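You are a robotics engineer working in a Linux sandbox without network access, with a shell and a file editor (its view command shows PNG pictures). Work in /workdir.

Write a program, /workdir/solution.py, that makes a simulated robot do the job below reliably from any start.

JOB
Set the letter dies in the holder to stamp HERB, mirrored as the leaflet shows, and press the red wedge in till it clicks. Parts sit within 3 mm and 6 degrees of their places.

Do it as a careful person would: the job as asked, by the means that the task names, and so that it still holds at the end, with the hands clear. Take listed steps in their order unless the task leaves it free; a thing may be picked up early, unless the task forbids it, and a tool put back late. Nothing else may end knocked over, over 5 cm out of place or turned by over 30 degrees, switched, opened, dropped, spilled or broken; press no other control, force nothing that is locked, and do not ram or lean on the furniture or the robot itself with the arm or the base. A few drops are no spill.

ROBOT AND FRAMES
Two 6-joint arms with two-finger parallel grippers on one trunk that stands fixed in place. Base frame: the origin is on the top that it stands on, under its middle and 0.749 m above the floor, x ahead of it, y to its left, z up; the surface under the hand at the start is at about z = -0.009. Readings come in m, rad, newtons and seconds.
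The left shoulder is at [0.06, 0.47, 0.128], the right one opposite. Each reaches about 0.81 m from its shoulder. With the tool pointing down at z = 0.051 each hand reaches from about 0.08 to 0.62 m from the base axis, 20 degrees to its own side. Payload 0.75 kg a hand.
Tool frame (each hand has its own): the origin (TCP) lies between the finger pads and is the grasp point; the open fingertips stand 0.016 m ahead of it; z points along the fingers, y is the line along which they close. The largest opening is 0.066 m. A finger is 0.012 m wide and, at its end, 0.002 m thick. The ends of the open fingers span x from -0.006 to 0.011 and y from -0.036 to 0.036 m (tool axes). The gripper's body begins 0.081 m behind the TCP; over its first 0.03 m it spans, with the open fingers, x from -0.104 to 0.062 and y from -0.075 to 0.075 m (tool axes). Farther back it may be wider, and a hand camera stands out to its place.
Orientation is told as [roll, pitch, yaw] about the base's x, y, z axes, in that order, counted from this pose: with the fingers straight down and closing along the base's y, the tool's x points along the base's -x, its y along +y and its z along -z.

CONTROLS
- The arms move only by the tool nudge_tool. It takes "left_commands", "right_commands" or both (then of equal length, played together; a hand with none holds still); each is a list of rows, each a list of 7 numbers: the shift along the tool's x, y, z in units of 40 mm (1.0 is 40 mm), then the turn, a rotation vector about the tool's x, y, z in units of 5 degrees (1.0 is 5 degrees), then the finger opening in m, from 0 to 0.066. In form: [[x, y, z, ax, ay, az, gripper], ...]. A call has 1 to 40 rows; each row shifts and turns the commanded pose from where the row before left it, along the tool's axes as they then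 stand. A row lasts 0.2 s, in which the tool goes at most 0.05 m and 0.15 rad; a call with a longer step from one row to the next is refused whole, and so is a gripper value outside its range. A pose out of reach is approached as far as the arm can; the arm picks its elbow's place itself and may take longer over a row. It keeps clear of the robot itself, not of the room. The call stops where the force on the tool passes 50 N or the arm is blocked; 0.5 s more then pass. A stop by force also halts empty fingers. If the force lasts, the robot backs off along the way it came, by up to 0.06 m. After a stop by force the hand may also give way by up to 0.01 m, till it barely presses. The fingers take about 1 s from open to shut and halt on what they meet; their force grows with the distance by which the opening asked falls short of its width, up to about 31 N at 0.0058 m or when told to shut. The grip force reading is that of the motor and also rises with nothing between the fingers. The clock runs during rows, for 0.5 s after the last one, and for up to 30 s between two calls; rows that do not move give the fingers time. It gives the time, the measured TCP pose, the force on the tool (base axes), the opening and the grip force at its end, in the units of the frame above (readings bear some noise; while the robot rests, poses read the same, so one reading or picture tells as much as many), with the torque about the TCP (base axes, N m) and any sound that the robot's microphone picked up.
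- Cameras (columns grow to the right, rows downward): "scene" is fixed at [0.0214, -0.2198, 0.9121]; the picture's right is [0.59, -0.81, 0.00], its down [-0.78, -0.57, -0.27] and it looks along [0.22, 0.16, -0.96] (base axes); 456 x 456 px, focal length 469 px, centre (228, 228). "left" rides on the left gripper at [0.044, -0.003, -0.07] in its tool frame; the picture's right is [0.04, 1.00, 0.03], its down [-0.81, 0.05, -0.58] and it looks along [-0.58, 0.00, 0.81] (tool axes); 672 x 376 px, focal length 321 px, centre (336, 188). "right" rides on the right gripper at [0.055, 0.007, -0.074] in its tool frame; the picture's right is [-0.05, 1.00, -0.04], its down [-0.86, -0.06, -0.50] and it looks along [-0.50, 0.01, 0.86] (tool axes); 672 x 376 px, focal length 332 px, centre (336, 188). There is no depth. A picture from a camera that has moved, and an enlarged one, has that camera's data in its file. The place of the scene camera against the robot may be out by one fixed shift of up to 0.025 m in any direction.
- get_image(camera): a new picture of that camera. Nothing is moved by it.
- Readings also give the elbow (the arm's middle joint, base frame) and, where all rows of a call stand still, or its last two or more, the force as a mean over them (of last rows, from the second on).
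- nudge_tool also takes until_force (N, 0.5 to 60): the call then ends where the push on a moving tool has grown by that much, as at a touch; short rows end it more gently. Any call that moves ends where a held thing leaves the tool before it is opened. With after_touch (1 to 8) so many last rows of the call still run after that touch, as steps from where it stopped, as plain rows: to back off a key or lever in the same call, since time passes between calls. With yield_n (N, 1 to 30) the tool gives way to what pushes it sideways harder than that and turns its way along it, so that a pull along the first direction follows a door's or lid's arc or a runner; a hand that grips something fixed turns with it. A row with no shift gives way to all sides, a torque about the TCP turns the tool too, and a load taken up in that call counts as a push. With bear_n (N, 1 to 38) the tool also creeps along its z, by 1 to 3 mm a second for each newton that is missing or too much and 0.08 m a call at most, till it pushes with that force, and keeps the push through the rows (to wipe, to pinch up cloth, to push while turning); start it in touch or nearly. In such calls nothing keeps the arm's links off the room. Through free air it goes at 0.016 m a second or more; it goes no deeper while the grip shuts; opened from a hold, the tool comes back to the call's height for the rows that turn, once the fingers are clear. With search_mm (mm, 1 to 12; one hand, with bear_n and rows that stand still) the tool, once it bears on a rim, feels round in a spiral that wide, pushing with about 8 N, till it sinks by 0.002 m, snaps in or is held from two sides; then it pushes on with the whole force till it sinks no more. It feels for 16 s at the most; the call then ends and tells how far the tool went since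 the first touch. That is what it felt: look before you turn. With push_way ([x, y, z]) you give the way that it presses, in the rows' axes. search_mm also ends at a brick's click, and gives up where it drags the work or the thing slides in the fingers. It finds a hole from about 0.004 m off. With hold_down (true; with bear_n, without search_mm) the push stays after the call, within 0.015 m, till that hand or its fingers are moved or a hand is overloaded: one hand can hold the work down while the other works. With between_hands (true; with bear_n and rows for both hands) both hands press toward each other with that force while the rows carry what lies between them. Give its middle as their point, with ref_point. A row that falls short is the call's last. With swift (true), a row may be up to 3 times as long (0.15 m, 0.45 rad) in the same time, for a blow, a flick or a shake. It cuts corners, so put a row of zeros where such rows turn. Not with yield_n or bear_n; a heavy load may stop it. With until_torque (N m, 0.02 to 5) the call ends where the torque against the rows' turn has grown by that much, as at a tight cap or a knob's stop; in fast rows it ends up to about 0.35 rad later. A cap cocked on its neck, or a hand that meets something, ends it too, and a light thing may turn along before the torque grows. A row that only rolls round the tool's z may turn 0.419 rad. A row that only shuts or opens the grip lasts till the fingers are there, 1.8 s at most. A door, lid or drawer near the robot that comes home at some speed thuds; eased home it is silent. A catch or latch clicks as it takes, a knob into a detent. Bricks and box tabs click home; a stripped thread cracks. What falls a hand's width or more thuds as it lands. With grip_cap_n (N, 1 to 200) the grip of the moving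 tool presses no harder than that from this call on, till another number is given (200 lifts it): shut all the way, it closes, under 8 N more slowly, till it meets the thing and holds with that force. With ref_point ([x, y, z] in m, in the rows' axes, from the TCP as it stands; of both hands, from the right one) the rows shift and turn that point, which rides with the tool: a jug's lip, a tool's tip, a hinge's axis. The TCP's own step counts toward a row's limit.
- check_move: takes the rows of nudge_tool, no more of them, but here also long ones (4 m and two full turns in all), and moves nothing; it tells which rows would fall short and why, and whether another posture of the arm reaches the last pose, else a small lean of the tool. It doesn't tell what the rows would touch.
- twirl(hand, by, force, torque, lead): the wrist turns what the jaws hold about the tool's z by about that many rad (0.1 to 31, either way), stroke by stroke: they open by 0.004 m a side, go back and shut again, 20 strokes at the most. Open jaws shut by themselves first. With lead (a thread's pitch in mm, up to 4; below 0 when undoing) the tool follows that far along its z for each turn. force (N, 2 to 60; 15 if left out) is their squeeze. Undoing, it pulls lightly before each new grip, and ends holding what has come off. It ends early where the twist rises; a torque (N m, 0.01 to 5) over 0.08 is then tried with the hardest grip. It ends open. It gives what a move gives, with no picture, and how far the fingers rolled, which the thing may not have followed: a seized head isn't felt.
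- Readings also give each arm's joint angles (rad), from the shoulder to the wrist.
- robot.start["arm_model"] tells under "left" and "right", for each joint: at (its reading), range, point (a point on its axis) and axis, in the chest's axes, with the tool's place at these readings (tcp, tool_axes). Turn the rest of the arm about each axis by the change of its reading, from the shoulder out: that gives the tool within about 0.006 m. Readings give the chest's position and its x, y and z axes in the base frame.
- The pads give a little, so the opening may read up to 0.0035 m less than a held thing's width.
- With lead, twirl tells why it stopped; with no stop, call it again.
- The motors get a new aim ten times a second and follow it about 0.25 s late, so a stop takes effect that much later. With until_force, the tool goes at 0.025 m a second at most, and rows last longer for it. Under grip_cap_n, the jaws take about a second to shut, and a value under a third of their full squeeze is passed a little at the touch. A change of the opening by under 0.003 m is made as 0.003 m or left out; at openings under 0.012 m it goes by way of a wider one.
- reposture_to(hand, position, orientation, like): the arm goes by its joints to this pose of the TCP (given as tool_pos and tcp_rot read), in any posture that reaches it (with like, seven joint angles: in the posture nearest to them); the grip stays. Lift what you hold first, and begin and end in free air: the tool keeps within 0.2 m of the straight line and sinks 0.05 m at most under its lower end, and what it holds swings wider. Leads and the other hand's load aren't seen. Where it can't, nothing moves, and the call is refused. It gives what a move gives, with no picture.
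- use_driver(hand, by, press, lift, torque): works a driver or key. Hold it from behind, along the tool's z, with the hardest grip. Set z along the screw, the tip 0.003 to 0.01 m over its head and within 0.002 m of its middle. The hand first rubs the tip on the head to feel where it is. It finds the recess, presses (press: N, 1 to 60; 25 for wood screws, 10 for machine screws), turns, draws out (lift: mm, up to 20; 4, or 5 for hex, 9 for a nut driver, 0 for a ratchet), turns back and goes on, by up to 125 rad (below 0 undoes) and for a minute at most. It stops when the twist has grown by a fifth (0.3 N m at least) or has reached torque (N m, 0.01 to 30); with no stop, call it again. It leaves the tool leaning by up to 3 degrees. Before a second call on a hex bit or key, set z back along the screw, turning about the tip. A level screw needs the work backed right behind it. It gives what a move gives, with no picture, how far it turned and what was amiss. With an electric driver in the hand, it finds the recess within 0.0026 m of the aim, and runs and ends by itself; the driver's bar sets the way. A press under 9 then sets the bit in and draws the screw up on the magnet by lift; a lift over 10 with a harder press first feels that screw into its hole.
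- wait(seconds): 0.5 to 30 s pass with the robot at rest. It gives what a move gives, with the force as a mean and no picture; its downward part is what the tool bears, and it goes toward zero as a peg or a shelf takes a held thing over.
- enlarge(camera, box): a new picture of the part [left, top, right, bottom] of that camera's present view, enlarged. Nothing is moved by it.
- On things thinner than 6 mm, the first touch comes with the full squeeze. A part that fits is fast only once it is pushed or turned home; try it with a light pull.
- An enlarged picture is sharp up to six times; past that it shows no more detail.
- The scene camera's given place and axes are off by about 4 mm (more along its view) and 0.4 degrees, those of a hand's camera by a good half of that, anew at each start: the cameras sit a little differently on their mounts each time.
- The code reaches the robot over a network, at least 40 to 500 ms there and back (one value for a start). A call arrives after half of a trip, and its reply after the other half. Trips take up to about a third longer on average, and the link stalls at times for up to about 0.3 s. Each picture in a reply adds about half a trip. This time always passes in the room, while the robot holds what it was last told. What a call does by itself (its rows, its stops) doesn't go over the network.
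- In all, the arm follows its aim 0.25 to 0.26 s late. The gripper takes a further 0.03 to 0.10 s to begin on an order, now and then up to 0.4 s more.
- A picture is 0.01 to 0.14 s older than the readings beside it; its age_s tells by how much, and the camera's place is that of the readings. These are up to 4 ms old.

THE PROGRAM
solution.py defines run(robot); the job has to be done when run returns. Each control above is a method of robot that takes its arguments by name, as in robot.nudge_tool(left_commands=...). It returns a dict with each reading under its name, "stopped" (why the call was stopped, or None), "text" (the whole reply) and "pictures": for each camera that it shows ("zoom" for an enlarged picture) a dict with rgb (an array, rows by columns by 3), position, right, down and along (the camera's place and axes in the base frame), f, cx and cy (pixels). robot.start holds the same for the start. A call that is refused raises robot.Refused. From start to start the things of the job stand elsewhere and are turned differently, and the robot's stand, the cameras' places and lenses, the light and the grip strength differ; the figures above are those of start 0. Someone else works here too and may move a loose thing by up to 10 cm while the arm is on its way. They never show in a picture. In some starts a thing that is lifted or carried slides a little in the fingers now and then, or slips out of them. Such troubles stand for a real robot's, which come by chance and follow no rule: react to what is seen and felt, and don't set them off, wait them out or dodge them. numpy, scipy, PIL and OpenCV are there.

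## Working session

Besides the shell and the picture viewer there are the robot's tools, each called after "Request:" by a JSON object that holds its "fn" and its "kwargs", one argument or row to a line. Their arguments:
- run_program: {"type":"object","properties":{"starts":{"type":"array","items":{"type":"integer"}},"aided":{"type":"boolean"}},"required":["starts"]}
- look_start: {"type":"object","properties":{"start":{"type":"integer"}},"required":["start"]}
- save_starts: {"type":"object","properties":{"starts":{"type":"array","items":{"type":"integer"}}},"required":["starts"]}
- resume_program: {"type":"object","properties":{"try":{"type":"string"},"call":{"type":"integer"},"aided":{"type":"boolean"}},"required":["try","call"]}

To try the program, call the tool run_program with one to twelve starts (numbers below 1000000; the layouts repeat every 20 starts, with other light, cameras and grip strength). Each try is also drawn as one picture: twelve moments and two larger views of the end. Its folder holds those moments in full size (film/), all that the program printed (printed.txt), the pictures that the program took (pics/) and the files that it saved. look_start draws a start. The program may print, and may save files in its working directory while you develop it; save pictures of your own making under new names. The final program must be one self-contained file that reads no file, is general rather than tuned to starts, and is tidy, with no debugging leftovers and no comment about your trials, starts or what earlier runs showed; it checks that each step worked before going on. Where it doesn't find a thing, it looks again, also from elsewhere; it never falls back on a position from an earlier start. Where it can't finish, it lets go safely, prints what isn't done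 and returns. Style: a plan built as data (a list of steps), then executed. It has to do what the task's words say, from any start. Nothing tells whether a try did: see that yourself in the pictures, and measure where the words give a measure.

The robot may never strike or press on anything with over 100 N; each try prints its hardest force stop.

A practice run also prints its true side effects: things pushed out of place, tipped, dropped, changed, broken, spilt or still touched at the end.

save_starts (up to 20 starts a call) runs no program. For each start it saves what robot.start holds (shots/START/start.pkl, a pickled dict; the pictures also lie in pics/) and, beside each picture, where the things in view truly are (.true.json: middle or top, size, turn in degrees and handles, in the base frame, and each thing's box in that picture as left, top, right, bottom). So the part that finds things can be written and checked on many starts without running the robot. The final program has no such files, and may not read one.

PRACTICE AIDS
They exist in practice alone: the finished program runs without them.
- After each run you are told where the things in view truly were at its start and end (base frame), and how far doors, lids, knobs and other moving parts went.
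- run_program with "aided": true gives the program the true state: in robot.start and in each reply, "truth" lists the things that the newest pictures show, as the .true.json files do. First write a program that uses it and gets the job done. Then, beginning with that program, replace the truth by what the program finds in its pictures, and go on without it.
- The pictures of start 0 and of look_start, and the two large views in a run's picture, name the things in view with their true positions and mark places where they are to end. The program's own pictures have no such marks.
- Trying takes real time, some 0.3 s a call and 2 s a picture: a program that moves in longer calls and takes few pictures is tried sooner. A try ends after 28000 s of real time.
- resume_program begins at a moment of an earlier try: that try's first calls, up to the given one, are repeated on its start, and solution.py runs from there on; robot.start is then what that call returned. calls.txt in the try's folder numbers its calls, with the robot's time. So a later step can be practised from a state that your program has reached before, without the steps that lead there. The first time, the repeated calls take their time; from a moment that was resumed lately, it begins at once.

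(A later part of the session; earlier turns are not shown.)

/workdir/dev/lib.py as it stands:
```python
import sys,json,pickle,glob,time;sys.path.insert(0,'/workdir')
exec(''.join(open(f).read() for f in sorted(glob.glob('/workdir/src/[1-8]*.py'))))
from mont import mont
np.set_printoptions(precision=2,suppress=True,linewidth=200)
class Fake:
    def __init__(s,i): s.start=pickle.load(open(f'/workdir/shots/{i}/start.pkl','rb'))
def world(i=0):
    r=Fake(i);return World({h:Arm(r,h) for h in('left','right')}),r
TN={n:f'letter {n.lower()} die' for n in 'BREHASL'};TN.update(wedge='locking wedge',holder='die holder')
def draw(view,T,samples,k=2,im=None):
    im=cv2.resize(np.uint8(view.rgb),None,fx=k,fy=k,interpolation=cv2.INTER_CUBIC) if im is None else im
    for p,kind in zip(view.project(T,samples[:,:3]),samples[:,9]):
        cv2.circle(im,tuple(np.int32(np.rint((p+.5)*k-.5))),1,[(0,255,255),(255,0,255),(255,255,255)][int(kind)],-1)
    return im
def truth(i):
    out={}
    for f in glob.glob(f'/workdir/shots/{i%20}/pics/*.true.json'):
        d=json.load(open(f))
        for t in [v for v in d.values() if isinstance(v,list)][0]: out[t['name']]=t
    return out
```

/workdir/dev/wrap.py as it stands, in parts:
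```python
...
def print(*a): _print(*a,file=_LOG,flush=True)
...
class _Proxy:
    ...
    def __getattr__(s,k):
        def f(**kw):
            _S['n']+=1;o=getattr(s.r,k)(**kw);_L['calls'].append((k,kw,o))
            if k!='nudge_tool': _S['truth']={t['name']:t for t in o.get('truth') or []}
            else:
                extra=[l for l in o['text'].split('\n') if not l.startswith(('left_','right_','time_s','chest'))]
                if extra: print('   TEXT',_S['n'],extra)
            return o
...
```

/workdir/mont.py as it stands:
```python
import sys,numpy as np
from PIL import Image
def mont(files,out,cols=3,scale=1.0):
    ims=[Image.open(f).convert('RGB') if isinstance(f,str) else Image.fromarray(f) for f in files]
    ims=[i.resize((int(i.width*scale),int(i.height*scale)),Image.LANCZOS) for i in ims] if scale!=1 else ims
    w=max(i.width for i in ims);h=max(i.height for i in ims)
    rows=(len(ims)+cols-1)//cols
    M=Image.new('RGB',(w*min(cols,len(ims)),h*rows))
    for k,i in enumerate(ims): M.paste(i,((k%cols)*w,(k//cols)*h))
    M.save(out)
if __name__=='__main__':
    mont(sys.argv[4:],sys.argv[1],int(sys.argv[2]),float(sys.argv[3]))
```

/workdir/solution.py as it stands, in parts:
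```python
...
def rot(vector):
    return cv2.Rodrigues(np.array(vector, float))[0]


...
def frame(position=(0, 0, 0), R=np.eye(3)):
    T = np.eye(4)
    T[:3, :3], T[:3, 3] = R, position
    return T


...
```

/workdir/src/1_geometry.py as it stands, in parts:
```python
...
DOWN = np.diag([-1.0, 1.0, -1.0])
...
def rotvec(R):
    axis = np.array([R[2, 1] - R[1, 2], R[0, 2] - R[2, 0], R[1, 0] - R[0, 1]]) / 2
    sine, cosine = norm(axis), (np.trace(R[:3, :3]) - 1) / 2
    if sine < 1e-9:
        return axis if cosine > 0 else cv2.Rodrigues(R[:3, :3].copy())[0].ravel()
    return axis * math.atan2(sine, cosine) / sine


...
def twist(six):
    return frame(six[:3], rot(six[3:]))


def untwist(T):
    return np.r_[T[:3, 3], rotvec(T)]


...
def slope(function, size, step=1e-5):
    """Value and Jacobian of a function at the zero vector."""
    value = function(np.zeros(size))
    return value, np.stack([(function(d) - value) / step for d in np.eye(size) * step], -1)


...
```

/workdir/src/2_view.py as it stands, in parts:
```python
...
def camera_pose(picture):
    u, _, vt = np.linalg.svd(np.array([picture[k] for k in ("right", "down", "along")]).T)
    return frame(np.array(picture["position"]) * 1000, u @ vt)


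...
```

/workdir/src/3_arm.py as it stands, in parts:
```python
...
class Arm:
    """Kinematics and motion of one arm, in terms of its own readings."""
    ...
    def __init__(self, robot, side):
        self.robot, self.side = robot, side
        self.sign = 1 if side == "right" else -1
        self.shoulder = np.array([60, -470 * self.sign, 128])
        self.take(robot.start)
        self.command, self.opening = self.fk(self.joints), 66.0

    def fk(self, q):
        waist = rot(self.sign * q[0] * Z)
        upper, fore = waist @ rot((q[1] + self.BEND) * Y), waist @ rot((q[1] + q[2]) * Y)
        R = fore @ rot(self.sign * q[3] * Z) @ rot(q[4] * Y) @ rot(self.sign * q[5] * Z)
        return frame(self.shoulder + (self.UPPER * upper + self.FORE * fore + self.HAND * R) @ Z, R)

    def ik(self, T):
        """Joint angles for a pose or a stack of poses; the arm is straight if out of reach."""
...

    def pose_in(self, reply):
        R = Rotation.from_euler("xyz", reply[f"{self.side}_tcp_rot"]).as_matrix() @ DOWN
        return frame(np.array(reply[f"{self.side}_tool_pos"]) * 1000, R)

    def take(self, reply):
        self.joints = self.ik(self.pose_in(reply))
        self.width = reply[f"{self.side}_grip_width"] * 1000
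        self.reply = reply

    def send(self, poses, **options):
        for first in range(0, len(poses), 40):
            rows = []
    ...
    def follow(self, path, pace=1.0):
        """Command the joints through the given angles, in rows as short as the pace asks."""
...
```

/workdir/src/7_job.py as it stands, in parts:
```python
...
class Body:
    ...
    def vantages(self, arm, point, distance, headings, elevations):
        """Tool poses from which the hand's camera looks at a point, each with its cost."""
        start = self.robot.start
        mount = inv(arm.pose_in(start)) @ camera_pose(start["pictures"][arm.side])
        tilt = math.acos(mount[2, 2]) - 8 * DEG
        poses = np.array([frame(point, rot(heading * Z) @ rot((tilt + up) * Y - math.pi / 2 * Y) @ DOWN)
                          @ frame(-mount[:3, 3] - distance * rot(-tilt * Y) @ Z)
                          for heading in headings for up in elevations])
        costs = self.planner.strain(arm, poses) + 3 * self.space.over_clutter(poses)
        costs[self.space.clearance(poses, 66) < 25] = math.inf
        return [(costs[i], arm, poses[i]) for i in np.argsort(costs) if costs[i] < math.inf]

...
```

```bash
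cd /workdir && wc runs/009_start5/log.txt; grep -v "settle<" runs/009_start5/log.txt | cut -c1-190 | awk '/insert \[.R/{exit} {print}' | tail -n +16; echo ......; grep -v "settle<" runs/009_start5/log.txt | awk '/set_in \[.H/{p=1} p{print}' | grep -v "fit . [BR] " | cut -c1-190 | head -40
```

```text
  542  7600 41497 runs/009_start5/log.txt
   13 fit s holder 0.91 [-2.0 -7.1 34.5  0.1  0.4 -0.8] 
   13 fit s E 0.87 [ 0.2  0.6  1.3  0.2 -0.4  4.1] 
   13 fit s R 0.88 [-1.0 -0.7  2.7 -0.3 -0.2  0.6] 
   13 fit s A 0.88 [ -4.9   3.0 -25.2  -0.3   0.0  -1.0] 
   13 fit s L 0.86 [-0.3  0.2 -2.4 -0.0  0.1  0.7] 
   13 fit s B 0.85 [0.5 0.9 0.9 0.0 0.0 2.4] 
   13 fit s wedge 0.83 [ 5.4  2.6 -1.8  4.5  0.3  0.0] 
   13 fit s S 0.85 [ 1.2 -0.8 -6.3  0.1  0.1 -1.8] 
   TEXT 14 ["right joints allow a turn about the tool's z of: [2.967, -2.967]"]
14 r follow<travel<go 16 F [-3.6 -7.0 -5.3] w65.9   [ 221.7 -216.2  219.4]
   15 fit r holder 0.85 [15.2 20.4  7.8  2.8 -1.0 -0.7] 
   15 fit r E 0.81 [ 2.7 -0.3 -3.5  0.3 -0.6  0.4] 
   15 fit r R 0.82 [ 0.3  0.2 -0.8 -0.1  0.3  0.6] 
   15 fit r A 0.52 [-3.2  1.2 -2.7  0.4  0.2 -0.2] 
   15 fit r L 0.69 [ 0.7 -0.3  1.7  0.3 -0.0  0.3] 
   15 fit r B 0.78 [-0.3 -0.6 -0.7 -0.1 -0.0  1.1] 
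   15 fit r wedge 0.84 [-0.2 -0.3 -0.4  0.1  0.0  0.2] 
   15 fit r S 0.61 [ 3.9 -0.8 -3.1 -0.2 -0.0 -0.8] 
>> scan []
  = identify H 0.87 [ 103.2 -113.4] up[0.0 0.0 1.0]
  = identify H 0.89 [ 102.9 -112.3] up[0.0 0.0 1.0]
   17 fit r H 0.89 [-1.7 -0.4  2.0  0.1  0.4  0.3] 
   TEXT 19 ["right joints allow a turn about the tool's z of: [2.793, -3.316]"]
19 r follow<travel<go 14 F [ -3.2 -11.3  -2.0] w65.9   [197.2  -1.5 131.5]
   20 fit r holder 0.84 [-3.8 -3.0  0.1  0.4 -0.1 -0.3] 
   20 fit r holder 0.84 [ 0.0 -0.0  0.1  0.1 -0.2 -0.1] 
   20 fit r A 0.70 [-0.5  0.2  0.6 -0.1  0.3 -0.1] 
   20 fit r B 0.83 [ 0.1  0.2 -0.7  0.0 -0.2 -1.1] 
   20 fit r S 0.73 [ 0.2 -0.1 -0.5  0.0 -0.1 -0.5] 
   TEXT 21 ["right joints allow a turn about the tool's z of: [0.698, -5.236]"]
21 r follow<travel<go 26 F [-3.6 -9.9 -1.9] w65.9   [226.4  62.1  95.3]
   22 fit r holder 0.89 [ 0.5 -0.6 -0.0 -0.5  0.5  0.1] 
   22 fit r holder 0.89 [-0.0 -0.0  0.0 -0.2  0.2  0.0] 
   22 fit r E 0.74 [-0.1 -0.5  0.8 -0.2  0.3 -0.2] 
   22 fit r B 0.68 [ 0.0 -0.3  0.2 -0.0 -0.1 -0.1] 
   TEXT 23 ["right joints allow a turn about the tool's z of: [2.967, -2.967]"]
23 r follow<travel<park 25 F [-4.6  1.2 -5.4] w65.9   [ 276.6 -468.3  200.6]
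   TEXT 24 ["left joints allow a turn about the tool's z of: [4.363, -1.745]"]
24 l follow<travel<go 21 F [-1.7 10.0 -2.4] w65.9   [159.2  63.1 132.5]
   25 fit l holder 0.85 [-2.0 15.2  1.3  0.4  1.9 -1.2] 
   25 fit l holder 0.86 [-0.0 -0.3  0.1 -0.3  0.4  0.1] 
   25 fit l E 0.77 [ 0.4 -0.4 -0.6 -0.1 -0.2  0.2] 
   25 fit l A 0.83 [0.9 0.4 0.8 0.1 0.1 0.0] 
   25 fit l B 0.81 [-0.2  0.0 -0.1 -0.1  0.1  0.3] 
   TEXT 26 ["left joints allow a turn about the tool's z of: [3.142, -2.967]"]
26 l follow<travel<go 20 F [-1.5  2.2 -0.5] w65.9   [217.8  95.1  91.9]
   27 fit l holder 0.85 [ 1.4 -0.4 -0.7 -0.5 -0.1  0.0] 
   27 fit l holder 0.85 [ 0.1 -0.0 -0.1 -0.2 -0.0 -0.0] 
   27 fit l E 0.72 [-0.0 -0.0 -0.3 -0.1 -0.1 -0.3] 
   27 fit l R 0.68 [-0.0  0.1  0.1  0.1 -0.2 -0.7] 
   27 fit l L 0.60 [ 1.7  0.8 -1.1  0.0 -0.0  0.2] 
   27 fit l B 0.92 [-0.3 -0.3  0.4 -0.1  0.1  0.3] 
   27 fit l wedge 0.75 [-0.6  0.2  0.6  0.9 -0.2 -0.0] 
>> insert ['B']
>> pick ['B']
  = choose_grasp left y[0.0 1.0 0.0] z[ 0.0  0.0 -1.0]
   TEXT 28 ["left joints allow a turn about the tool's z of: [0.349, -5.585]"]
28 l follow<travel<go 34 F [ 1.6 -0.7  3.0] w42.1   [322.9  76.2  62.7]
   30 fit l B 0.94 [ 1.7 -0.2  0.5 -0.3  0.4 -0.6] 
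   TEXT 31 ["left joints allow a turn about the tool's z of: [0.349, -5.585]"]
31 l follow<move<pick 8 F [ 1.6 -1.2  4.4] w42.1   [322.9  76.8  36.3]
   TEXT 32 ["left joints allow a turn about the tool's z of: [0.349, -5.585]"]
   TEXT 33 ["left joints allow a turn about the tool's z of: [0.349, -5.585]"]
   TEXT 34 ["left joints allow a turn about the tool's z of: [0.349, -5.585]"]
   35 fit l B 0.92 [ 0.1 -0.4 -0.1 -0.2 -0.0  0.0] 
   TEXT 36 ["left joints allow a turn about the tool's z of: [0.349, -5.585]"]
36 l follow<move<pick 6 F [ 2.0 -1.5  3.0] w42.1   [321.4  76.4  17.6]
   TEXT 37 ["left joints allow a turn about the tool's z of: [0.349, -5.585]"]
   TEXT 38 ["left joints allow a turn about the tool's z of: [0.349, -5.585]"]
38 l grip<pick<insert 4 F [ 2.9 -4.7  4.1] w28.9   [321.4  78.2  13.7]
   TEXT 39 ["left joints allow a turn about the tool's z of: [0.349, -5.585]"]
39 l follow<move<pick 9 F [ 0.6  0.5 -6.8] w28.9  ('B',) [  40.1   85.2    8.4   -0.7    0.5 -140.6]
   40 fit l B 0.91 [-0.0 -0.3 -0.1  0.1  0.0 -0.2] rel[  40.0   85.4    8.3   -0.6    0.4 -140.8] TRUE mid[40.8 86.8  7.9] -140.0 1
  = choose_target seat [226.9  84.3  12.0] up[-0.0 -0.0  1.0]
>> set_in ['B']
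   TEXT 41 ["left joints allow a turn about the tool's z of: [3.142, -2.793]"]
41 l follow<travel<go 35 F [ 0.3 -1.1  2.0] w28.9  ('B',) [ 5.8  3.7 43.3 11.3 -0.5  0.2]
   42 fit l holder 0.88 [-0.1 -0.0  0.4  0.0  0.2 -0.1] 
   42 fit l B 0.91 [-0.1  0.2 -0.2  0.1 -0.0  0.1] rel[ 5.6  4.0 42.8 11.4 -0.6  0.3] TRUE mid[ 5.3  0.8 42.9] 1.0 12
   TEXT 43 ["left joints allow a turn about the tool's z of: [3.142, -2.793]"]
43 l follow<move<set_in 6 F [ 0.6 -1.7  2.4] w28.9  ('B',) [ 4.5  2.6 22.2 11.1 -0.7  0.2]
   TEXT 44 ["left joints allow a turn about the tool's z of: [3.142, -2.793]"]
   TEXT 45 ["left joints allow a turn about the tool's z of: [3.142, -2.793]"]
   TEXT 46 ["left joints allow a turn about the tool's z of: [3.142, -2.793]"]
   47 fit l holder 0.89 [ 0.0 -0.1 -0.2  0.2  0.2  0.1] 
   47 fit l B 0.88 [-0.1  0.2  0.2 -0.0  0.0  0.1] rel[ 2.9  3.4 20.5 11.0  0.1 -0.1] TRUE mid[ 3.1  0.7 20.9] 0.0 11
   TEXT 48 ["left joints allow a turn about the tool's z of: [3.142, -2.793]"]
48 l follow<move<set_in 4 F [ 2.0 -4.0 -0.4] w28.9  ('B',) [ 3.6  4.3 19.9 11.3 -0.2  0.0]
   TEXT 49 ["left joints allow a turn about the tool's z of: [3.142, -2.793]"]
   TEXT 50 ["left joints allow a turn about the tool's z of: [3.142, -2.793]"]
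   TEXT 51 ["left joints allow a turn about the tool's z of: [3.142, -2.793]"]
   TEXT 52 ["left joints allow a turn about the tool's z of: [3.142, -2.793]"]
   TEXT 53 ["left joints allow a turn about the tool's z of: [3.142, -2.793]"]
53 l follow<slide<set_in 4 F [ 0.9 -0.9  2.8] w28.9  ('B',) [ 3.7  2.0 15.2 11.1 -0.5  0.1]
   TEXT 54 ["left joints allow a turn about the tool's z of: [3.142, -2.793]"]
54 l follow<slide<set_in 4 F [-1.6  6.6 -1.7] w28.9  ('B',) [ 1.8 -0.1 14.9 11.2 -0.1  0.1]
   TEXT 55 ["left joints allow a turn about the tool's z of: [2.967, -2.967]"]
55 l follow<slide<set_in 15 F [-0.7 -0.4  0.1] w28.9  ('B',) [ 3.2 -0.2 10.7  0.3 -0.4 -0.1]
   TEXT 56 ["left joints allow a turn about the tool's z of: [2.967, -2.967]"]
56 l follow<slide<set_in 4 F [ 0.6 -1.0  3.1] w28.9  ('B',) [ 4.3  0.2  5.2  0.3 -0.7 -0.0]
   TEXT 57 ["left joints allow a turn about the tool's z of: [2.967, -2.967]"]
57 l follow<slide<set_in 4 F [ 4.1 -8.8 -2.9] w28.9  ('B',) [ 1.3 -0.1  2.8  0.2 -0.3 -0.1]
   58 fit l holder 0.91 [ 0.1  0.5 -0.1  0.2 -0.1  0.0] 
   58 fit l B 0.87 [-0.1 -0.0  0.0 -0.1  0.1  0.1] rel[ 1.1 -0.5  3.0 -0.1 -0.1 -0.1] TRUE mid[ 1.4 -0.8  2.9] 0.0 1
   TEXT 59 ["left joints allow a turn about the tool's z of: [2.967, -2.967]"]
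59 l follow<let_go<set_in 2 F [-0.2  1.7 -3.2] w28.9  ('B',) [ 1.0  0.0  3.0  0.1 -0.1 -0.1]
   TEXT 60 ["left joints allow a turn about the tool's z of: [2.967, -2.967]"]
60 l grip<let_go<set_in 4 F [-0.4  0.5 -1.0] w41.7  ('B',) [ 0.9  0.6  3.0  0.2  0.0 -0.1]
   TEXT 61 ["left joints allow a turn about the tool's z of: [2.967, -2.967]"]
61 l follow<move<set_in 10 F [-0.8  0.7 -5.0] w41.7   [227.7  81.9  72.4]
   62 fit l holder 0.88 [ 0.7 -0.5 -0.1 -0.4 -0.3  0.0] 
   62 fit l B 0.83 [ 0.6 -0.2  0.9 -0.9  0.4 -0.1] rel[ 0.6 -0.2  0.8 -0.8  0.4 -0.1] TRUE mid[ 0.9  0.5 -0.1] 0.0 0
......
>> set_in ['H']
   TEXT 169 ["right joints allow a turn about the tool's z of: [3.665, -2.443]"]
169 r follow<travel<go 14 F [-1.8 -5.5  0.2] w28.9  ('H',) [ 8.6 -1.7 37.7 11.0 -1.0  0.1]
   170 fit r holder 0.88 [-1.5  0.3  0.3  0.1 -0.1  0.1] 
   170 fit r H 0.76 [-0.5  0.2  0.1  0.5  0.5  0.3] rel[10.6 -2.5 37.2 10.3 -1.5  0.3] TRUE mid[10.9 -5.7 37.9] 0.0 11
   TEXT 171 ["right joints allow a turn about the tool's z of: [3.665, -2.443]"]
171 r follow<move<set_in 7 F [0.8 3.1 1.3] w28.9  ('H',) [ 6.2  1.0 18.9 11.0 -0.8 -0.1]
   TEXT 172 ["right joints allow a turn about the tool's z of: [3.665, -2.443]"]
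   TEXT 173 ["right joints allow a turn about the tool's z of: [3.665, -2.443]"]
   TEXT 174 ["right joints allow a turn about the tool's z of: [3.665, -2.443]"]
   TEXT 175 ["right joints allow a turn about the tool's z of: [3.665, -2.443]"]
   TEXT 176 ["right joints allow a turn about the tool's z of: [3.665, -2.443]"]
   TEXT 177 ["right joints allow a turn about the tool's z of: [3.665, -2.443]"]
   TEXT 178 ["right joints allow a turn about the tool's z of: [3.665, -2.443]"]
   TEXT 179 ["right joints allow a turn about the tool's z of: [3.665, -2.443]"]
   180 fit r holder 0.85 [ 0.1  0.0 -0.2 -0.2 -0.1 -0.1] 
   180 fit r H 0.86 [-0.3  0.2  0.1  0.2 -0.1  0.2] rel[ 3.8  2.6 20.6 11.0  0.2  0.2] TRUE mid[ 4.3 -0.7 20.9] 0.0 12
   TEXT 181 ["right joints allow a turn about the tool's z of: [3.491, -2.443]"]
181 r follow<move<set_in 4 F [ -3.2 -12.4  -2.2] w28.9  ('H',) [ 4.4  2.6 16.1 10.9 -1.1  0.2]
   TEXT 182 ["right joints allow a turn about the tool's z of: [3.491, -2.443]"]
   TEXT 183 ["right joints allow a turn about the tool's z of: [3.491, -2.443]"]
   TEXT 184 ["right joints allow a turn about the tool's z of: [3.491, -2.443]"]
184 r follow<slide<set_in 6 F [1.0 2.5 2.2] w28.9  ('H',) [ 3.0  3.7 12.9 11.5 -0.6  0.2]
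   TEXT 185 ["right joints allow a turn about the tool's z of: [3.491, -2.443]"]
185 r follow<slide<set_in 5 F [ 5.9 12.9 -0.8] w28.9  ('H',) [ 3.3  4.0 12.5 11.7 -0.7 -0.0]
   TEXT 186 ["right joints allow a turn about the tool's z of: [3.665, -2.269]"]
186 r follow<slide<set_in 15 F [ -3.5 -13.1   0.8] w28.9  ('H',) [ 4.2  3.2 11.9  1.0 -0.5 -0.3]
   TEXT 187 ["right joints allow a turn about the tool's z of: [3.665, -2.269]"]
187 r follow<slide<set_in 4 F [-2.6 -9.4 10.0] w28.9  ('H',) [ 3.9  3.1 11.9  0.9 -0.4  0.0]
   TEXT 188 ["right joints allow a turn about the tool's z of: [3.665, -2.269]"]
188 r follow<slide<set_in 4 F [ -2.1 -10.8   7.5] w28.9  ('H',) [ 2.6  4.0 11.6  1.0 -0.2 -0.2]
   189 fit r holder 0.87 [ 0.1  0.3 -0.2  0.3 -0.2 -0.1] 
   189 fit r E 0.92 [-0.3  0.2 -0.1 -0.5 -0.3 -0.5] rel[-0.2  0.2 -0.1 -0.5 -0.3 -0.5] TRUE mid[-0.2  0.5 -0.1] -1.0 0
   189 fit r H 0.79 [-0.2 -0.2  0.3 -0.0  0.2 -0.1] rel[ 3.3  4.1 11.7  0.8 -0.3 -0.1] TRUE mid[ 3.1  4.2 12.9] 0.0 2
   TEXT 190 ["right joints allow a turn about the tool's z of: [3.665, -2.269]"]
190 r follow<let_go<set_in 4 F [ 0.3 -1.4 -1.6] w28.9  ('H',) [ 6.8  4.9 11.8  1.1 -1.1 -0.1]
   TEXT 191 ["right joints allow a turn about the tool's z of: [3.665, -2.269]"]
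191 r grip<let_go<set_in 4 F [ 3.7 10.5  0.9] w42.1  ('H',) [ 5.7  5.3 11.0  1.2 -1.0 -0.1]
   TEXT 192 ["right joints allow a turn about the tool's z of: [3.665, -2.269]"]
192 r follow<move<set_in 10 F [ 0.2  0.1 -5.0] w41.7   [252.3  29.3  74.2]
```

View /workdir/runs/009_start5/film.png

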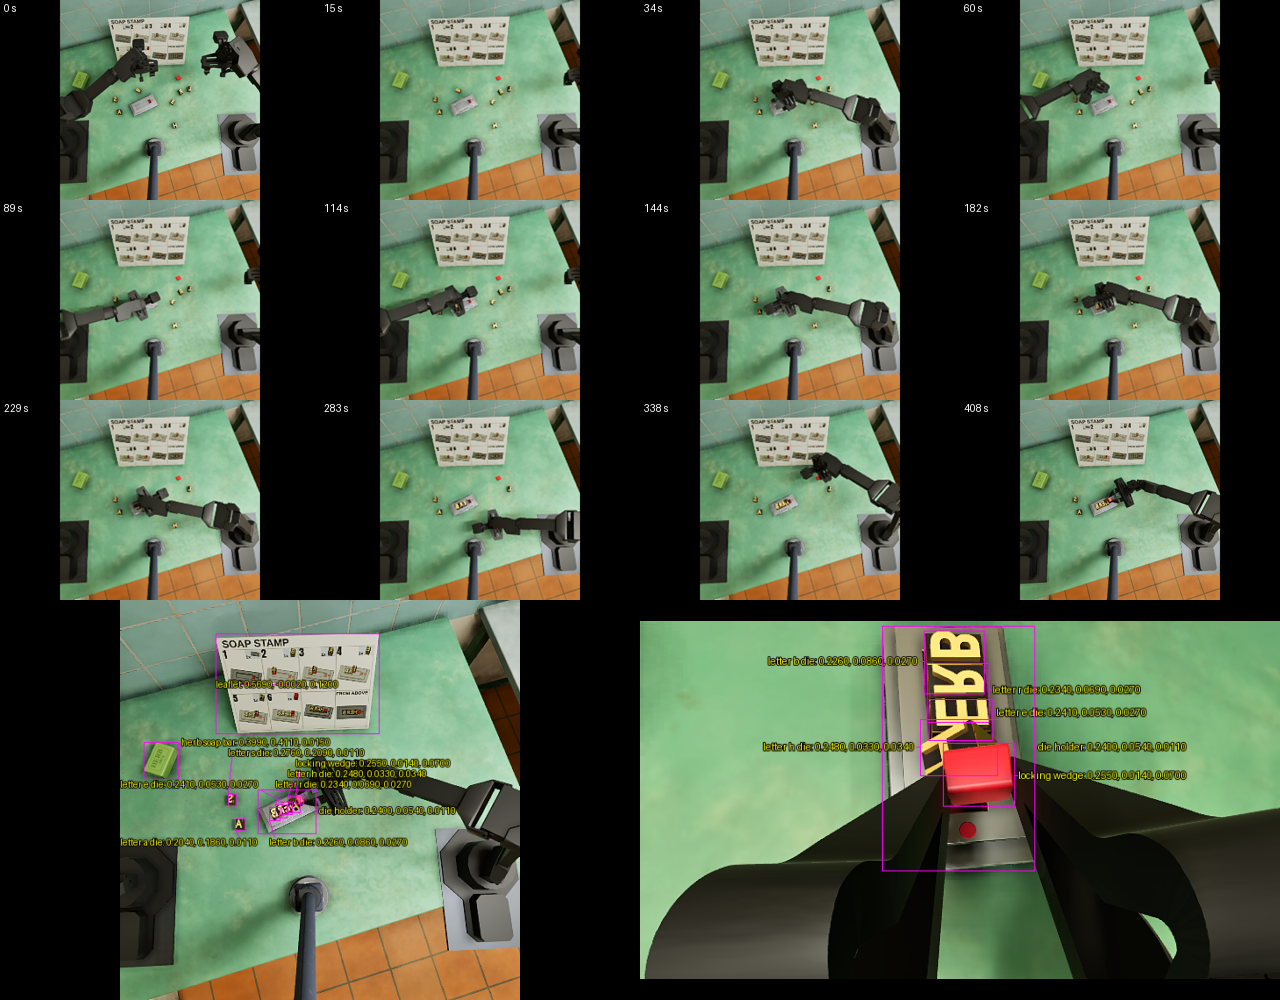

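```bash
cd /workdir && sed -i "s/('left_','right_','time_s','chest')/('left','right','time_s','chest')/" dev/wrap.py && tail -22 runs/009_start5/log.txt | grep -v TEXT | cut -c1-160 | head -8; cat > dev/a_moves.py <<'E'
exec(open('dev/lib.py').read())
np.set_printoptions(precision=1,floatmode='fixed')
im=np.full((900,1400,3),255,np.uint8)
L=pickle.load(open(sys.argv[1]+'/data.pkl','rb'))
for i,(n,side,who,q0,C,q,F) in enumerate(L['moves']):
    for j in range(6):
        y0=[60,210,400,560,690,820][j];d=q[j]-q0[j];c=(0,0,255) if d>.0012 else (255,0,0) if d<-.0012 else (150,150,150)
        x=int(20+i*1360/len(L['moves']))
        cv2.line(im,(0,y0),(1400,y0),(200,200,200));
        for k in(-10,10):cv2.circle(im,(x,y0+4*k),0,(0,160,0))
        cv2.circle(im,(x,int(y0-(C[-1][j]-q[j])*4000)),3,c,1 if 'travel' in who else -1)
    if side=='left': cv2.circle(im,(x,890),3,(0,0,0),-1)
cv2.imwrite('pics/a.png',im)
E
python dev/a_moves.py runs/009_start5
```

```text
    getattr(job, step)(name)
    ~~~~~~~~~~~~~~~~~~^^^^^^
  File "solution.py", line 1361, in f
    try: r=o(s,*a,**k)
           ~^^^^^^^^^^
  File "solution.py", line 1153, in insert
    return self.set_in(arm, name, pose)
           ~~~~~~~~~~~^^^^^^^^^^^^^^^^^
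```

View /workdir/pics/a.png

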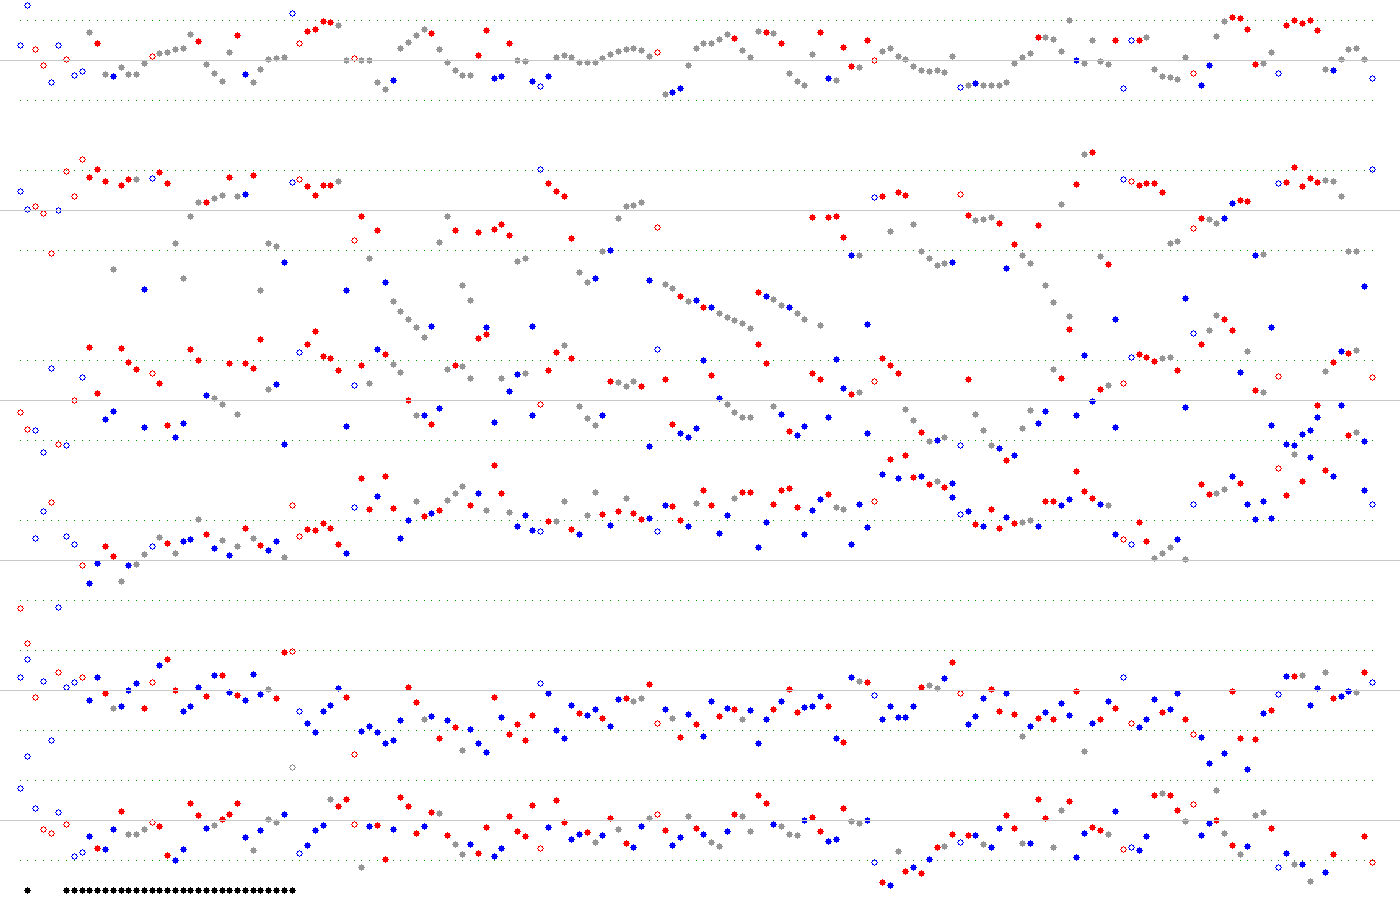

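```bash
cd /workdir && cat > dev/a_fit.py <<'E'
exec(open('dev/lib.py').read())
from scipy.optimize import least_squares
L=pickle.load(open(sys.argv[1]+'/data.pkl','rb'))
class R: start=L['start']
im=np.full((900,1400,3),255,np.uint8)
for side in('left','right'):
    a=Arm(R,side);T0=a.command;rows=[]
    for i,(n,s,who,q0,C,q,F) in enumerate(L['moves']):
        if s!=side: continue
        if 'press' in who: break
        o=L['calls'][n-1][2];T=a.fk(q)
        if o['stopped']: break
        J=slope(lambda d:np.r_[(a.fk(q+d)[:3,3]-T[:3,3])/1000,rotvec(a.fk(q+d)[:3,:3]@T[:3,:3].T)],6)[1]
        rows.append((a.fk(C[-1]),q,J.T@np.r_[o[side+'_ft_force'],o[side+'_ft_torque']],q-q0,J,T,i))
    Cm,Q,tau,dq,J,T,I=map(np.array,zip(*rows))
    def parts(x):
        E=T0@twist(x[:6]*[1,1,1,.001,.001,.001])@inv(T0);e=(a.ik(E@Cm)-Q)*1000
        r=T[:,:3,:3]@(x[13:16]/1000);f=np.array([0,0,9.81*x[12]]);g=np.einsum('nij,ni->nj',J,np.c_[np.tile(f,(len(r),1)),np.cross(r,f)])
        fo=x[16]*np.sin(Q[:,1]+Q[:,2]);g[:,2]+=fo;g[:,1]+=fo+x[17]*np.sin(Q[:,1]+a.BEND)
        return e,tau*x[6:12],g*x[6:12]
    def res(x): e,t,g=parts(x);return np.r_[(e-t-g).ravel(),(x[13:16]-[0,0,-100])/100]
    o=least_squares(res,np.r_[np.zeros(6),np.ones(6),.1,0,0,-100,0,0]);e,t,g=parts(o.x)
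    print(side,'E',o.x[:6],'to DOWN',rotvec(T0[:3,:3].T@DOWN)*1000,'\n compl',o.x[6:12],'mass',o.x[12:],'\n res',(e-t-g).std(0),'\n dq0',(a.ik(T0@twist(o.x[:6]*[1,1,1,.001,.001,.001]))-a.joints)*1000,a.joints,'g',g.mean(0))
    for j in range(6):
        y0=[60,210,400,560,690,820][j];cv2.line(im,(0,y0),(1400,y0),(200,200,200));print(j,[f'{(e-g)[s*dq[:,j]>.0025,j].mean():.1f}+-{(e-g)[s*dq[:,j]>.0025,j].std():.1f}' for s in(1,-1)],end=' ')
        for k in range(len(I)):
            d=dq[k,j];c=(0,0,255) if d>.0012 else (255,0,0) if d<-.0012 else (150,150,150);x=int(20+I[k]*1360/len(L['moves']))
            cv2.circle(im,(x,int(y0-(e-g)[k,j]*4)),3,c,-1);cv2.circle(im,(x,int(y0-t[k,j]*4)),1,(0,160,0),-1)
    print()
cv2.imwrite('pics/a.png',im)
print(L['calls'][57-1][2]['text'])
E
python dev/a_fit.py runs/009_start5; tail -4 runs/009_start5/log.txt
```

```text
left E [ -0.02  -0.01 -10.07  20.09 -12.82  -2.05] to DOWN [ 23.06 -13.91  -8.16] 
 compl [ -4.    -5.52  -4.04  -0.32   0.67 -26.54] mass [-15.45  -3.22  10.12 -99.86 -43.77 -44.78] 
 res [3.6  5.64 4.11 2.45 3.5  2.82] 
 dq0 [ -0.31 -11.08 -15.26   0.87   2.53   1.98] [ 0.97  0.66  0.63 -0.    1.87  0.97] g [  0.   -11.29  -5.09  -0.53  -0.3    1.72]
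0 ['4.3+-1.8', '-3.6+-1.2'] 1 ['6.7+-3.0', '-4.1+-10.1'] 2 ['3.9+-6.2', '-9.2+-5.6'] 3 ['0.6+-2.2', '-1.1+-1.7'] 4 ['1.1+-3.7', '-0.5+-3.0'] 5 ['2.6+-2.9', '-3.3+-3.4'] 
right E [  0.39  -0.63  -7.15 -12.86 -17.27  -0.64] to DOWN [-14.   -17.     0.12] 
 compl [ -6.24   0.     0.     0.     0.   -28.9 ] mass [ 74647.29      0.        0.     -133.15 -26977.67 -18858.68] 
 res [ 4.12 11.03  8.82  4.    4.87  4.1 ] 
 dq0 [ -0.59 -11.74 -11.41  -0.31   1.62  -1.31] [ 0.65 -0.08  1.48 -0.    1.76  0.65] g [  0.   -19.33 -10.2   -0.09  -0.73  -0.4 ]
0 ['4.5+-3.1', '-5.0+-2.9'] 1 ['9.0+-3.6', '-5.1+-12.5'] 2 ['6.9+-5.4', '-6.5+-7.8'] 3 ['1.2+-4.1', '-2.2+-3.9'] 4 ['0.5+-4.2', '-0.1+-4.3'] 5 ['2.4+-4.3', '-1.3+-3.8'] 
time_s: 107.3
left_tool_pos: [0.2325, 0.0867, 0.0481]
left_tcp_rot: [0.005, 0.04, -1.189]
left_ft_force: [4.1, -8.8, -2.9]
left_ft_torque: [0.14, -0.01, 0.03]
left_grip_width: 0.0289
left_grip_force: 32.8
left_joint angles: [1.15, 0.365, 0.0, 1.688, -0.007, 1.129, -0.035]
left_elbow: [0.1261, 0.3212, 0.3871]
right_tool_pos: [0.2867, -0.4733, 0.218]
right_tcp_rot: [-0.021, -0.033, -0.012]
right_ft_force: [-4.2, 1.5, -5.2]
right_ft_torque: [0.03, -0.09, -0.03]
right_grip_width: 0.0659
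right_grip_force: 0.0
right_joint angles: [0.005, -0.459, 0.0, 2.049, -0.021, 1.52, 0.016]
right_elbow: [-0.0201, -0.4701, 0.423]
left joints allow a turn about the tool's z of: [2.967, -2.967]
chest position: [-0.0001, -0.0, 0.1281]
chest axes: [[1.0, 0.0, 0.0], [0.0, 1.0, 0.0], [0.0, 0.0, 1.0]]
    raise Trouble(f"{name} is not in the fingers as it should be")
<run_path>.Trouble: wedge is not in the fingers as it should be

cpu 18 scale 1.039 [array([-1.5,  0.1, -0.2,  2.0,  2.5, -1.3]), array([ 0.7, -0.5,  0.4,  0.4, -1.9,  1.0])]
```

```bash
cd /workdir && python - <<'E'
s=open('/workdir/src/3_arm.py').read()
s=s.replace('''        self.command, self.opening = self.fk(self.joints), 66.0
''','''        self.opening = 66.0
        # The hand begins commanded straight down; its tilt is the sag of shoulder and elbow.
        sag = np.clip(self.joints @ (0, 1, 1, 0, 1, 0) - math.pi, 0, 0.04)
        self.command = self.fk(self.joints - sag * np.array([0, 0.5, 0.5, 0, 0, 0]))
''')
open('/workdir/src/3_arm.py','w').write(s)
E
cat > dev/x_noise.py <<'E'
import pickle
def run(robot):
    a=Arm(robot,'right');log=[]
    l=Arm(robot,'left');l.follow([l.ik(frame([280,470,220],DOWN))])
    q=a.ik(frame([280,-50,120],rot(1.2*Z)@DOWN));a.follow([q]);e=np.eye(6)/1000
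    def go(tag,*qs):
        a.send([a.fk(x) for x in qs]);log.append((tag,qs[-1],a.joints,a.reply['time_s']))
    def dither(q,n=14):return [q+(-1)**(i//2)*np.array([10,25,20,6,6,10])/1000*(1-(i//2)/n) for i in range(2*n)]+[q,q]
    go('0',*dither(q))
    for i in range(10): go('A',q)
    for i in range(14): go('B',q+(-1)**i*.1*e[1])
    for i in range(14): go('C',q+4*e[1],q,q)
    for i in range(14): go('D',q+25*e[5],q,q)
    for i in range(14): go('D2',q+25*e[5],q,q,q,q,q,q,q)
    for s in [1]*10+[-1]*10: q=q+s*e[4]*1.5;go('E',q,q)
    for s in [1]*10+[-1]*10: q=q+s*e[4]*1.5;go('F',q+25*e[5],q,q)
    for i in range(10): go('G',*dither(q))
    for s in [1]*5+[-1]*5: q=q+s*(e[0]+e[1]+e[2])*2;go('H',*dither(q))
    for s in [1]*14+[-1]*16: q=q+s*(e[0]*1.5+e[1]*3-e[2]*2.5);go('I',q+25*e[5],q,q)
    for i in range(10): go('J',*[q]*10)
    pickle.dump(log,open('data.pkl','wb'))
E
cat src/[1-4]*.py dev/x_noise.py > solution.py
cat > dev/p2.py <<'E'
exec(open('dev/lib.py').read())
log=pickle.load(open(sys.argv[1]+'/data.pkl','rb'))
im=np.full((900,1400,3),255,np.uint8);k=1360/len(log)
Q=np.array([l[2] for l in log]);C=np.array([l[1] for l in log])
for j in range(6):
    y0=[70,290,350,590,720,820][j]
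    for A,c in((C,(255,0,0)),(Q,(0,0,255))):
        cv2.polylines(im,[np.int32(np.c_[np.arange(len(A))*k+20,y0-(A[:,j]-C[0,j])*4000])],False,c,1)
for i,l in enumerate(log):
    if l[0]!=log[i-1][0]: cv2.line(im,(int(i*k+20),0),(int(i*k+20),900),(200,200,200));cv2.putText(im,l[0],(int(i*k+22),890),0,.6,(0,0,0))
cv2.imwrite('pics/a.png',im)
E
python -c "
import pickle
for i in range(0,20,3):
    d=pickle.load(open(f'shots/{i}/start.pkl','rb'));print(d['left_tcp_rot'],d['right_tcp_rot'])"
```

```text
[0.021, 0.016, -0.009] [-0.011, 0.017, 0.002]
[0.018, 0.014, -0.005] [-0.018, 0.016, 0.007]
[0.017, 0.014, -0.007] [-0.012, 0.016, 0.005]
[0.016, 0.012, -0.004] [-0.018, 0.014, 0.009]
[0.019, 0.014, -0.005] [-0.011, 0.018, 0.003]
[0.021, 0.011, -0.012] [-0.004, 0.021, 0.0]
[0.016, 0.014, -0.004] [-0.019, 0.016, 0.009]
```

Request:
{"fn": "run_program", "kwargs": {
  "starts": [5],
  "aided": true
}}

```text
start 5: the program ran to its end; ended at 370 s after 169 calls; force stops 0; side effects: none; picture: runs/010_start5/film.png
truly, at the start (base frame, m): letter b die middle [0.323, 0.08, 0.011], turned 152.0 degrees; letter r die middle [0.303, -0.16, 0.011], turned -59.0 degrees; letter e die middle [0.246, -0.115, 0.011], turned 54.0 degrees; letter h die middle [0.115, -0.116, 0.011], turned -79.0 degrees; locking wedge middle [0.391, -0.155, 0.004], turned 115.0 degrees; die holder middle [0.24, 0.054, 0.011], turned -67.0 degrees; leaflet middle [0.569, -0.002, 0.12], turned -90.0 degrees; letter s die middle [0.276, 0.209, 0.011], turned 88.0 degrees; letter l die middle [0.32, -0.213, 0.011], turned -99.0 degrees; letter a die middle [0.204, 0.186, 0.011], turned -91.0 degrees; herb soap bar middle [0.399, 0.411, 0.015], turned -21.0 degrees
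truly, at the end (base frame, m): letter b die middle [0.323, 0.08, 0.011], turned 152.0 degrees; letter e die middle [0.246, -0.115, 0.011], turned 54.0 degrees; letter h die middle [0.115, -0.116, 0.011], turned -79.0 degrees; locking wedge middle [0.391, -0.155, 0.004], turned 115.0 degrees; die holder middle [0.24, 0.054, 0.011], turned -67.0 degrees; herb soap bar middle [0.399, 0.411, 0.015], turned -21.0 degrees; letter a die middle [0.204, 0.186, 0.011], turned -91.0 degrees; letter s die middle [0.276, 0.209, 0.011], turned 88.0 degrees; leaflet middle [0.569, -0.002, 0.12], turned -90.0 degrees
```

```bash
cd /workdir && python dev/p2.py runs/010_start5
```

```text
(no output)
```

View /workdir/pics/a.png

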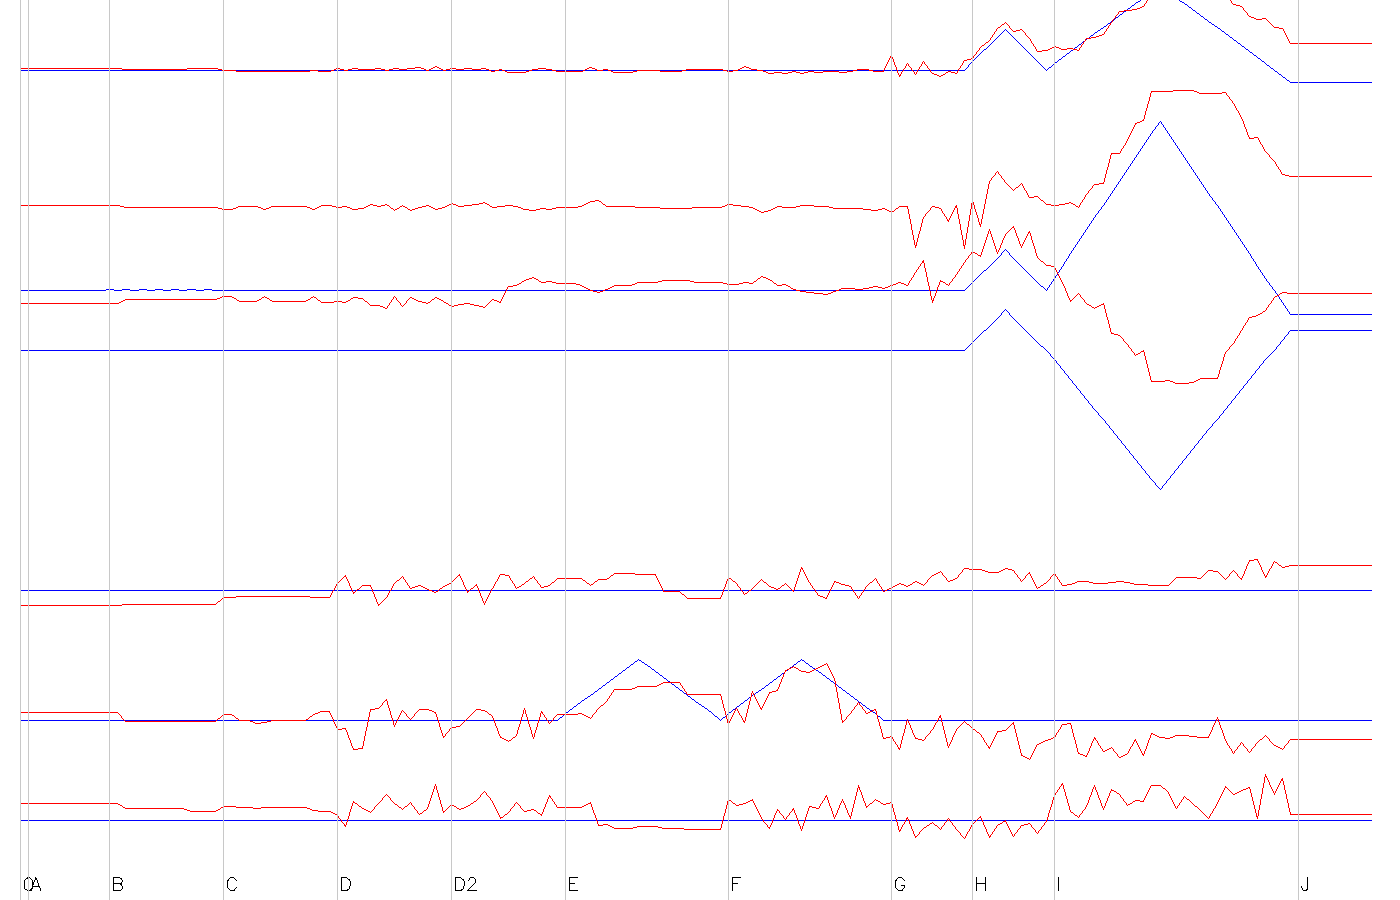

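```bash
cd /workdir && cat > dev/a_rd.py <<'E'
exec(open('dev/lib.py').read())
L=pickle.load(open(sys.argv[1]+'/data.pkl','rb'))
class R: start=L['start']
for side in('left','right'):
    a=Arm(R,side);D=[];E=[];M=[];M2=[]
    for k,kw,o in L['calls']:
        if k=='nudge_tool' and side+'_commands' in kw:
            q=np.delete(o[side+'_joint angles'],2);T=a.pose_in(o);D.append((a.ik(T)-q)*1000);F=a.fk(q);E.append(np.r_[T[:3,3]-F[:3,3],1000*rotvec(T[:3,:3]@F[:3,:3].T)])
        if k=='get_image' and kw['camera']==side:
            c=camera_pose(o['pictures'][side]);M.append(inv(T)@c);M2.append(inv(frame(T[:3,3],F[:3,:3]))@c)
    print(side,np.mean(D,0),np.std(D,0));print(np.mean(E,0),np.std(E,0))
    for m in(M,M2): print(np.std([untwist(x@inv(m[0]))*[1,1,1,1000,1000,1000] for x in m],0))
for n in range(170,184):
    k,kw,o=L['calls'][n]
    if k=='nudge_tool': print(o['right_joint angles'],o['right_tool_pos'],o['right_tcp_rot'])
E
python dev/a_rd.py runs/009_start5
```

```text
left [ 0.32 -0.04  0.29  0.1  -0.38  0.86] [0.55 0.85 1.06 0.96 1.3  1.14]
[-0.13 -0.04 -0.06 -0.18  0.03  0.49] [0.29 0.21 0.35 1.29 1.08 1.16]
[0.13 0.17 0.15 0.93 0.9  0.57]
[0.13 0.17 0.15 0.9  1.35 1.02]
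right [ 0.08 -0.17  0.14  0.17 -0.34  0.7 ] [0.66 0.87 1.15 1.17 1.43 1.22]
[-0.05  0.06  0.06  0.44  0.05 -0.74] [0.3  0.23 0.36 1.13 0.94 1.06]
[0.23 0.19 0.22 0.91 0.91 0.69]
[0.23 0.19 0.22 1.07 0.82 0.78]
[1.307, 0.599, 0.0, 1.25, -0.211, 1.129, -0.59] [0.2375, 0.0419, 0.0669] [-0.257, -0.017, 1.972]
[1.306, 0.599, 0.0, 1.25, -0.202, 1.122, -0.593] [0.2371, 0.0433, 0.0669] [-0.253, -0.028, 1.974]
[1.306, 0.599, 0.0, 1.25, -0.209, 1.121, -0.593] [0.2385, 0.0432, 0.0672] [-0.26, -0.024, 1.976]
[1.306, 0.599, 0.0, 1.25, -0.209, 1.122, -0.593] [0.2384, 0.0428, 0.0672] [-0.258, -0.023, 1.976]
[1.306, 0.599, 0.0, 1.25, -0.201, 1.126, -0.599] [0.2367, 0.0429, 0.0667] [-0.249, -0.024, 1.978]
[1.304, 0.599, 0.0, 1.246, -0.213, 1.122, -0.593] [0.2397, 0.0436, 0.0682] [-0.264, -0.025, 1.978]
[1.304, 0.599, 0.0, 1.246, -0.202, 1.127, -0.593] [0.2379, 0.043, 0.0681] [-0.253, -0.025, 1.971]
[1.304, 0.599, 0.0, 1.246, -0.202, 1.127, -0.593] [0.2378, 0.043, 0.0681] [-0.253, -0.025, 1.971]
[1.304, 0.599, 0.0, 1.246, -0.204, 1.119, -0.595] [0.2382, 0.0447, 0.0685] [-0.258, -0.031, 1.975]
[1.309, 0.618, 0.0, 1.227, -0.216, 1.14, -0.586] [0.2382, 0.0449, 0.0638] [-0.257, -0.009, 1.972]
[1.311, 0.618, 0.0, 1.223, -0.215, 1.129, -0.581] [0.2379, 0.0484, 0.0654] [-0.263, -0.023, 1.969]
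[1.311, 0.618, 0.0, 1.223, -0.208, 1.131, -0.581] [0.2362, 0.0485, 0.0651] [-0.257, -0.026, 1.967]
[1.311, 0.618, 0.0, 1.241, -0.223, 1.115, -0.579] [0.2383, 0.0464, 0.0607] [-0.267, -0.017, 1.974]
```

```bash
cd /workdir && python - <<'E'
s=open('/workdir/src/3_arm.py').read()
a=s.index("    def pose_in(");b=s.index("        self.width = reply")
s=s[:a]+'''    def take(self, reply):
        """Read the joints, refined by the finer reading of the tool's position."""
        coarse = np.delete(reply[f"{self.side}_joint angles"], 2)
        position, J = slope(lambda d: self.fk(coarse + d)[:3, 3], 6)
        miss = np.array(reply[f"{self.side}_tool_pos"]) * 1000 - position
        self.joints = coarse + J.T @ np.linalg.solve(J @ J.T + 400 ** 2 * np.eye(3), miss)
'''+s[b:]
s=s.replace('''        self.opening = 66.0
''','''        self.mount = inv(self.fk(self.joints)) @ camera_pose(robot.start["pictures"][side])
        self.opening = 66.0
''')
open('/workdir/src/3_arm.py','w').write(s)
s=open('/workdir/src/7_job.py').read()
s=s.replace('''        start = self.robot.start
        mount = inv(arm.pose_in(start)) @ camera_pose(start["pictures"][arm.side])
''','').replace("acos(mount","acos(arm.mount").replace("frame(-mount","frame(-arm.mount")
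open('/workdir/src/7_job.py','w').write(s)
E
cat src/[1-4]*.py dev/x_noise.py > solution.py
```

```text
(no output)
```

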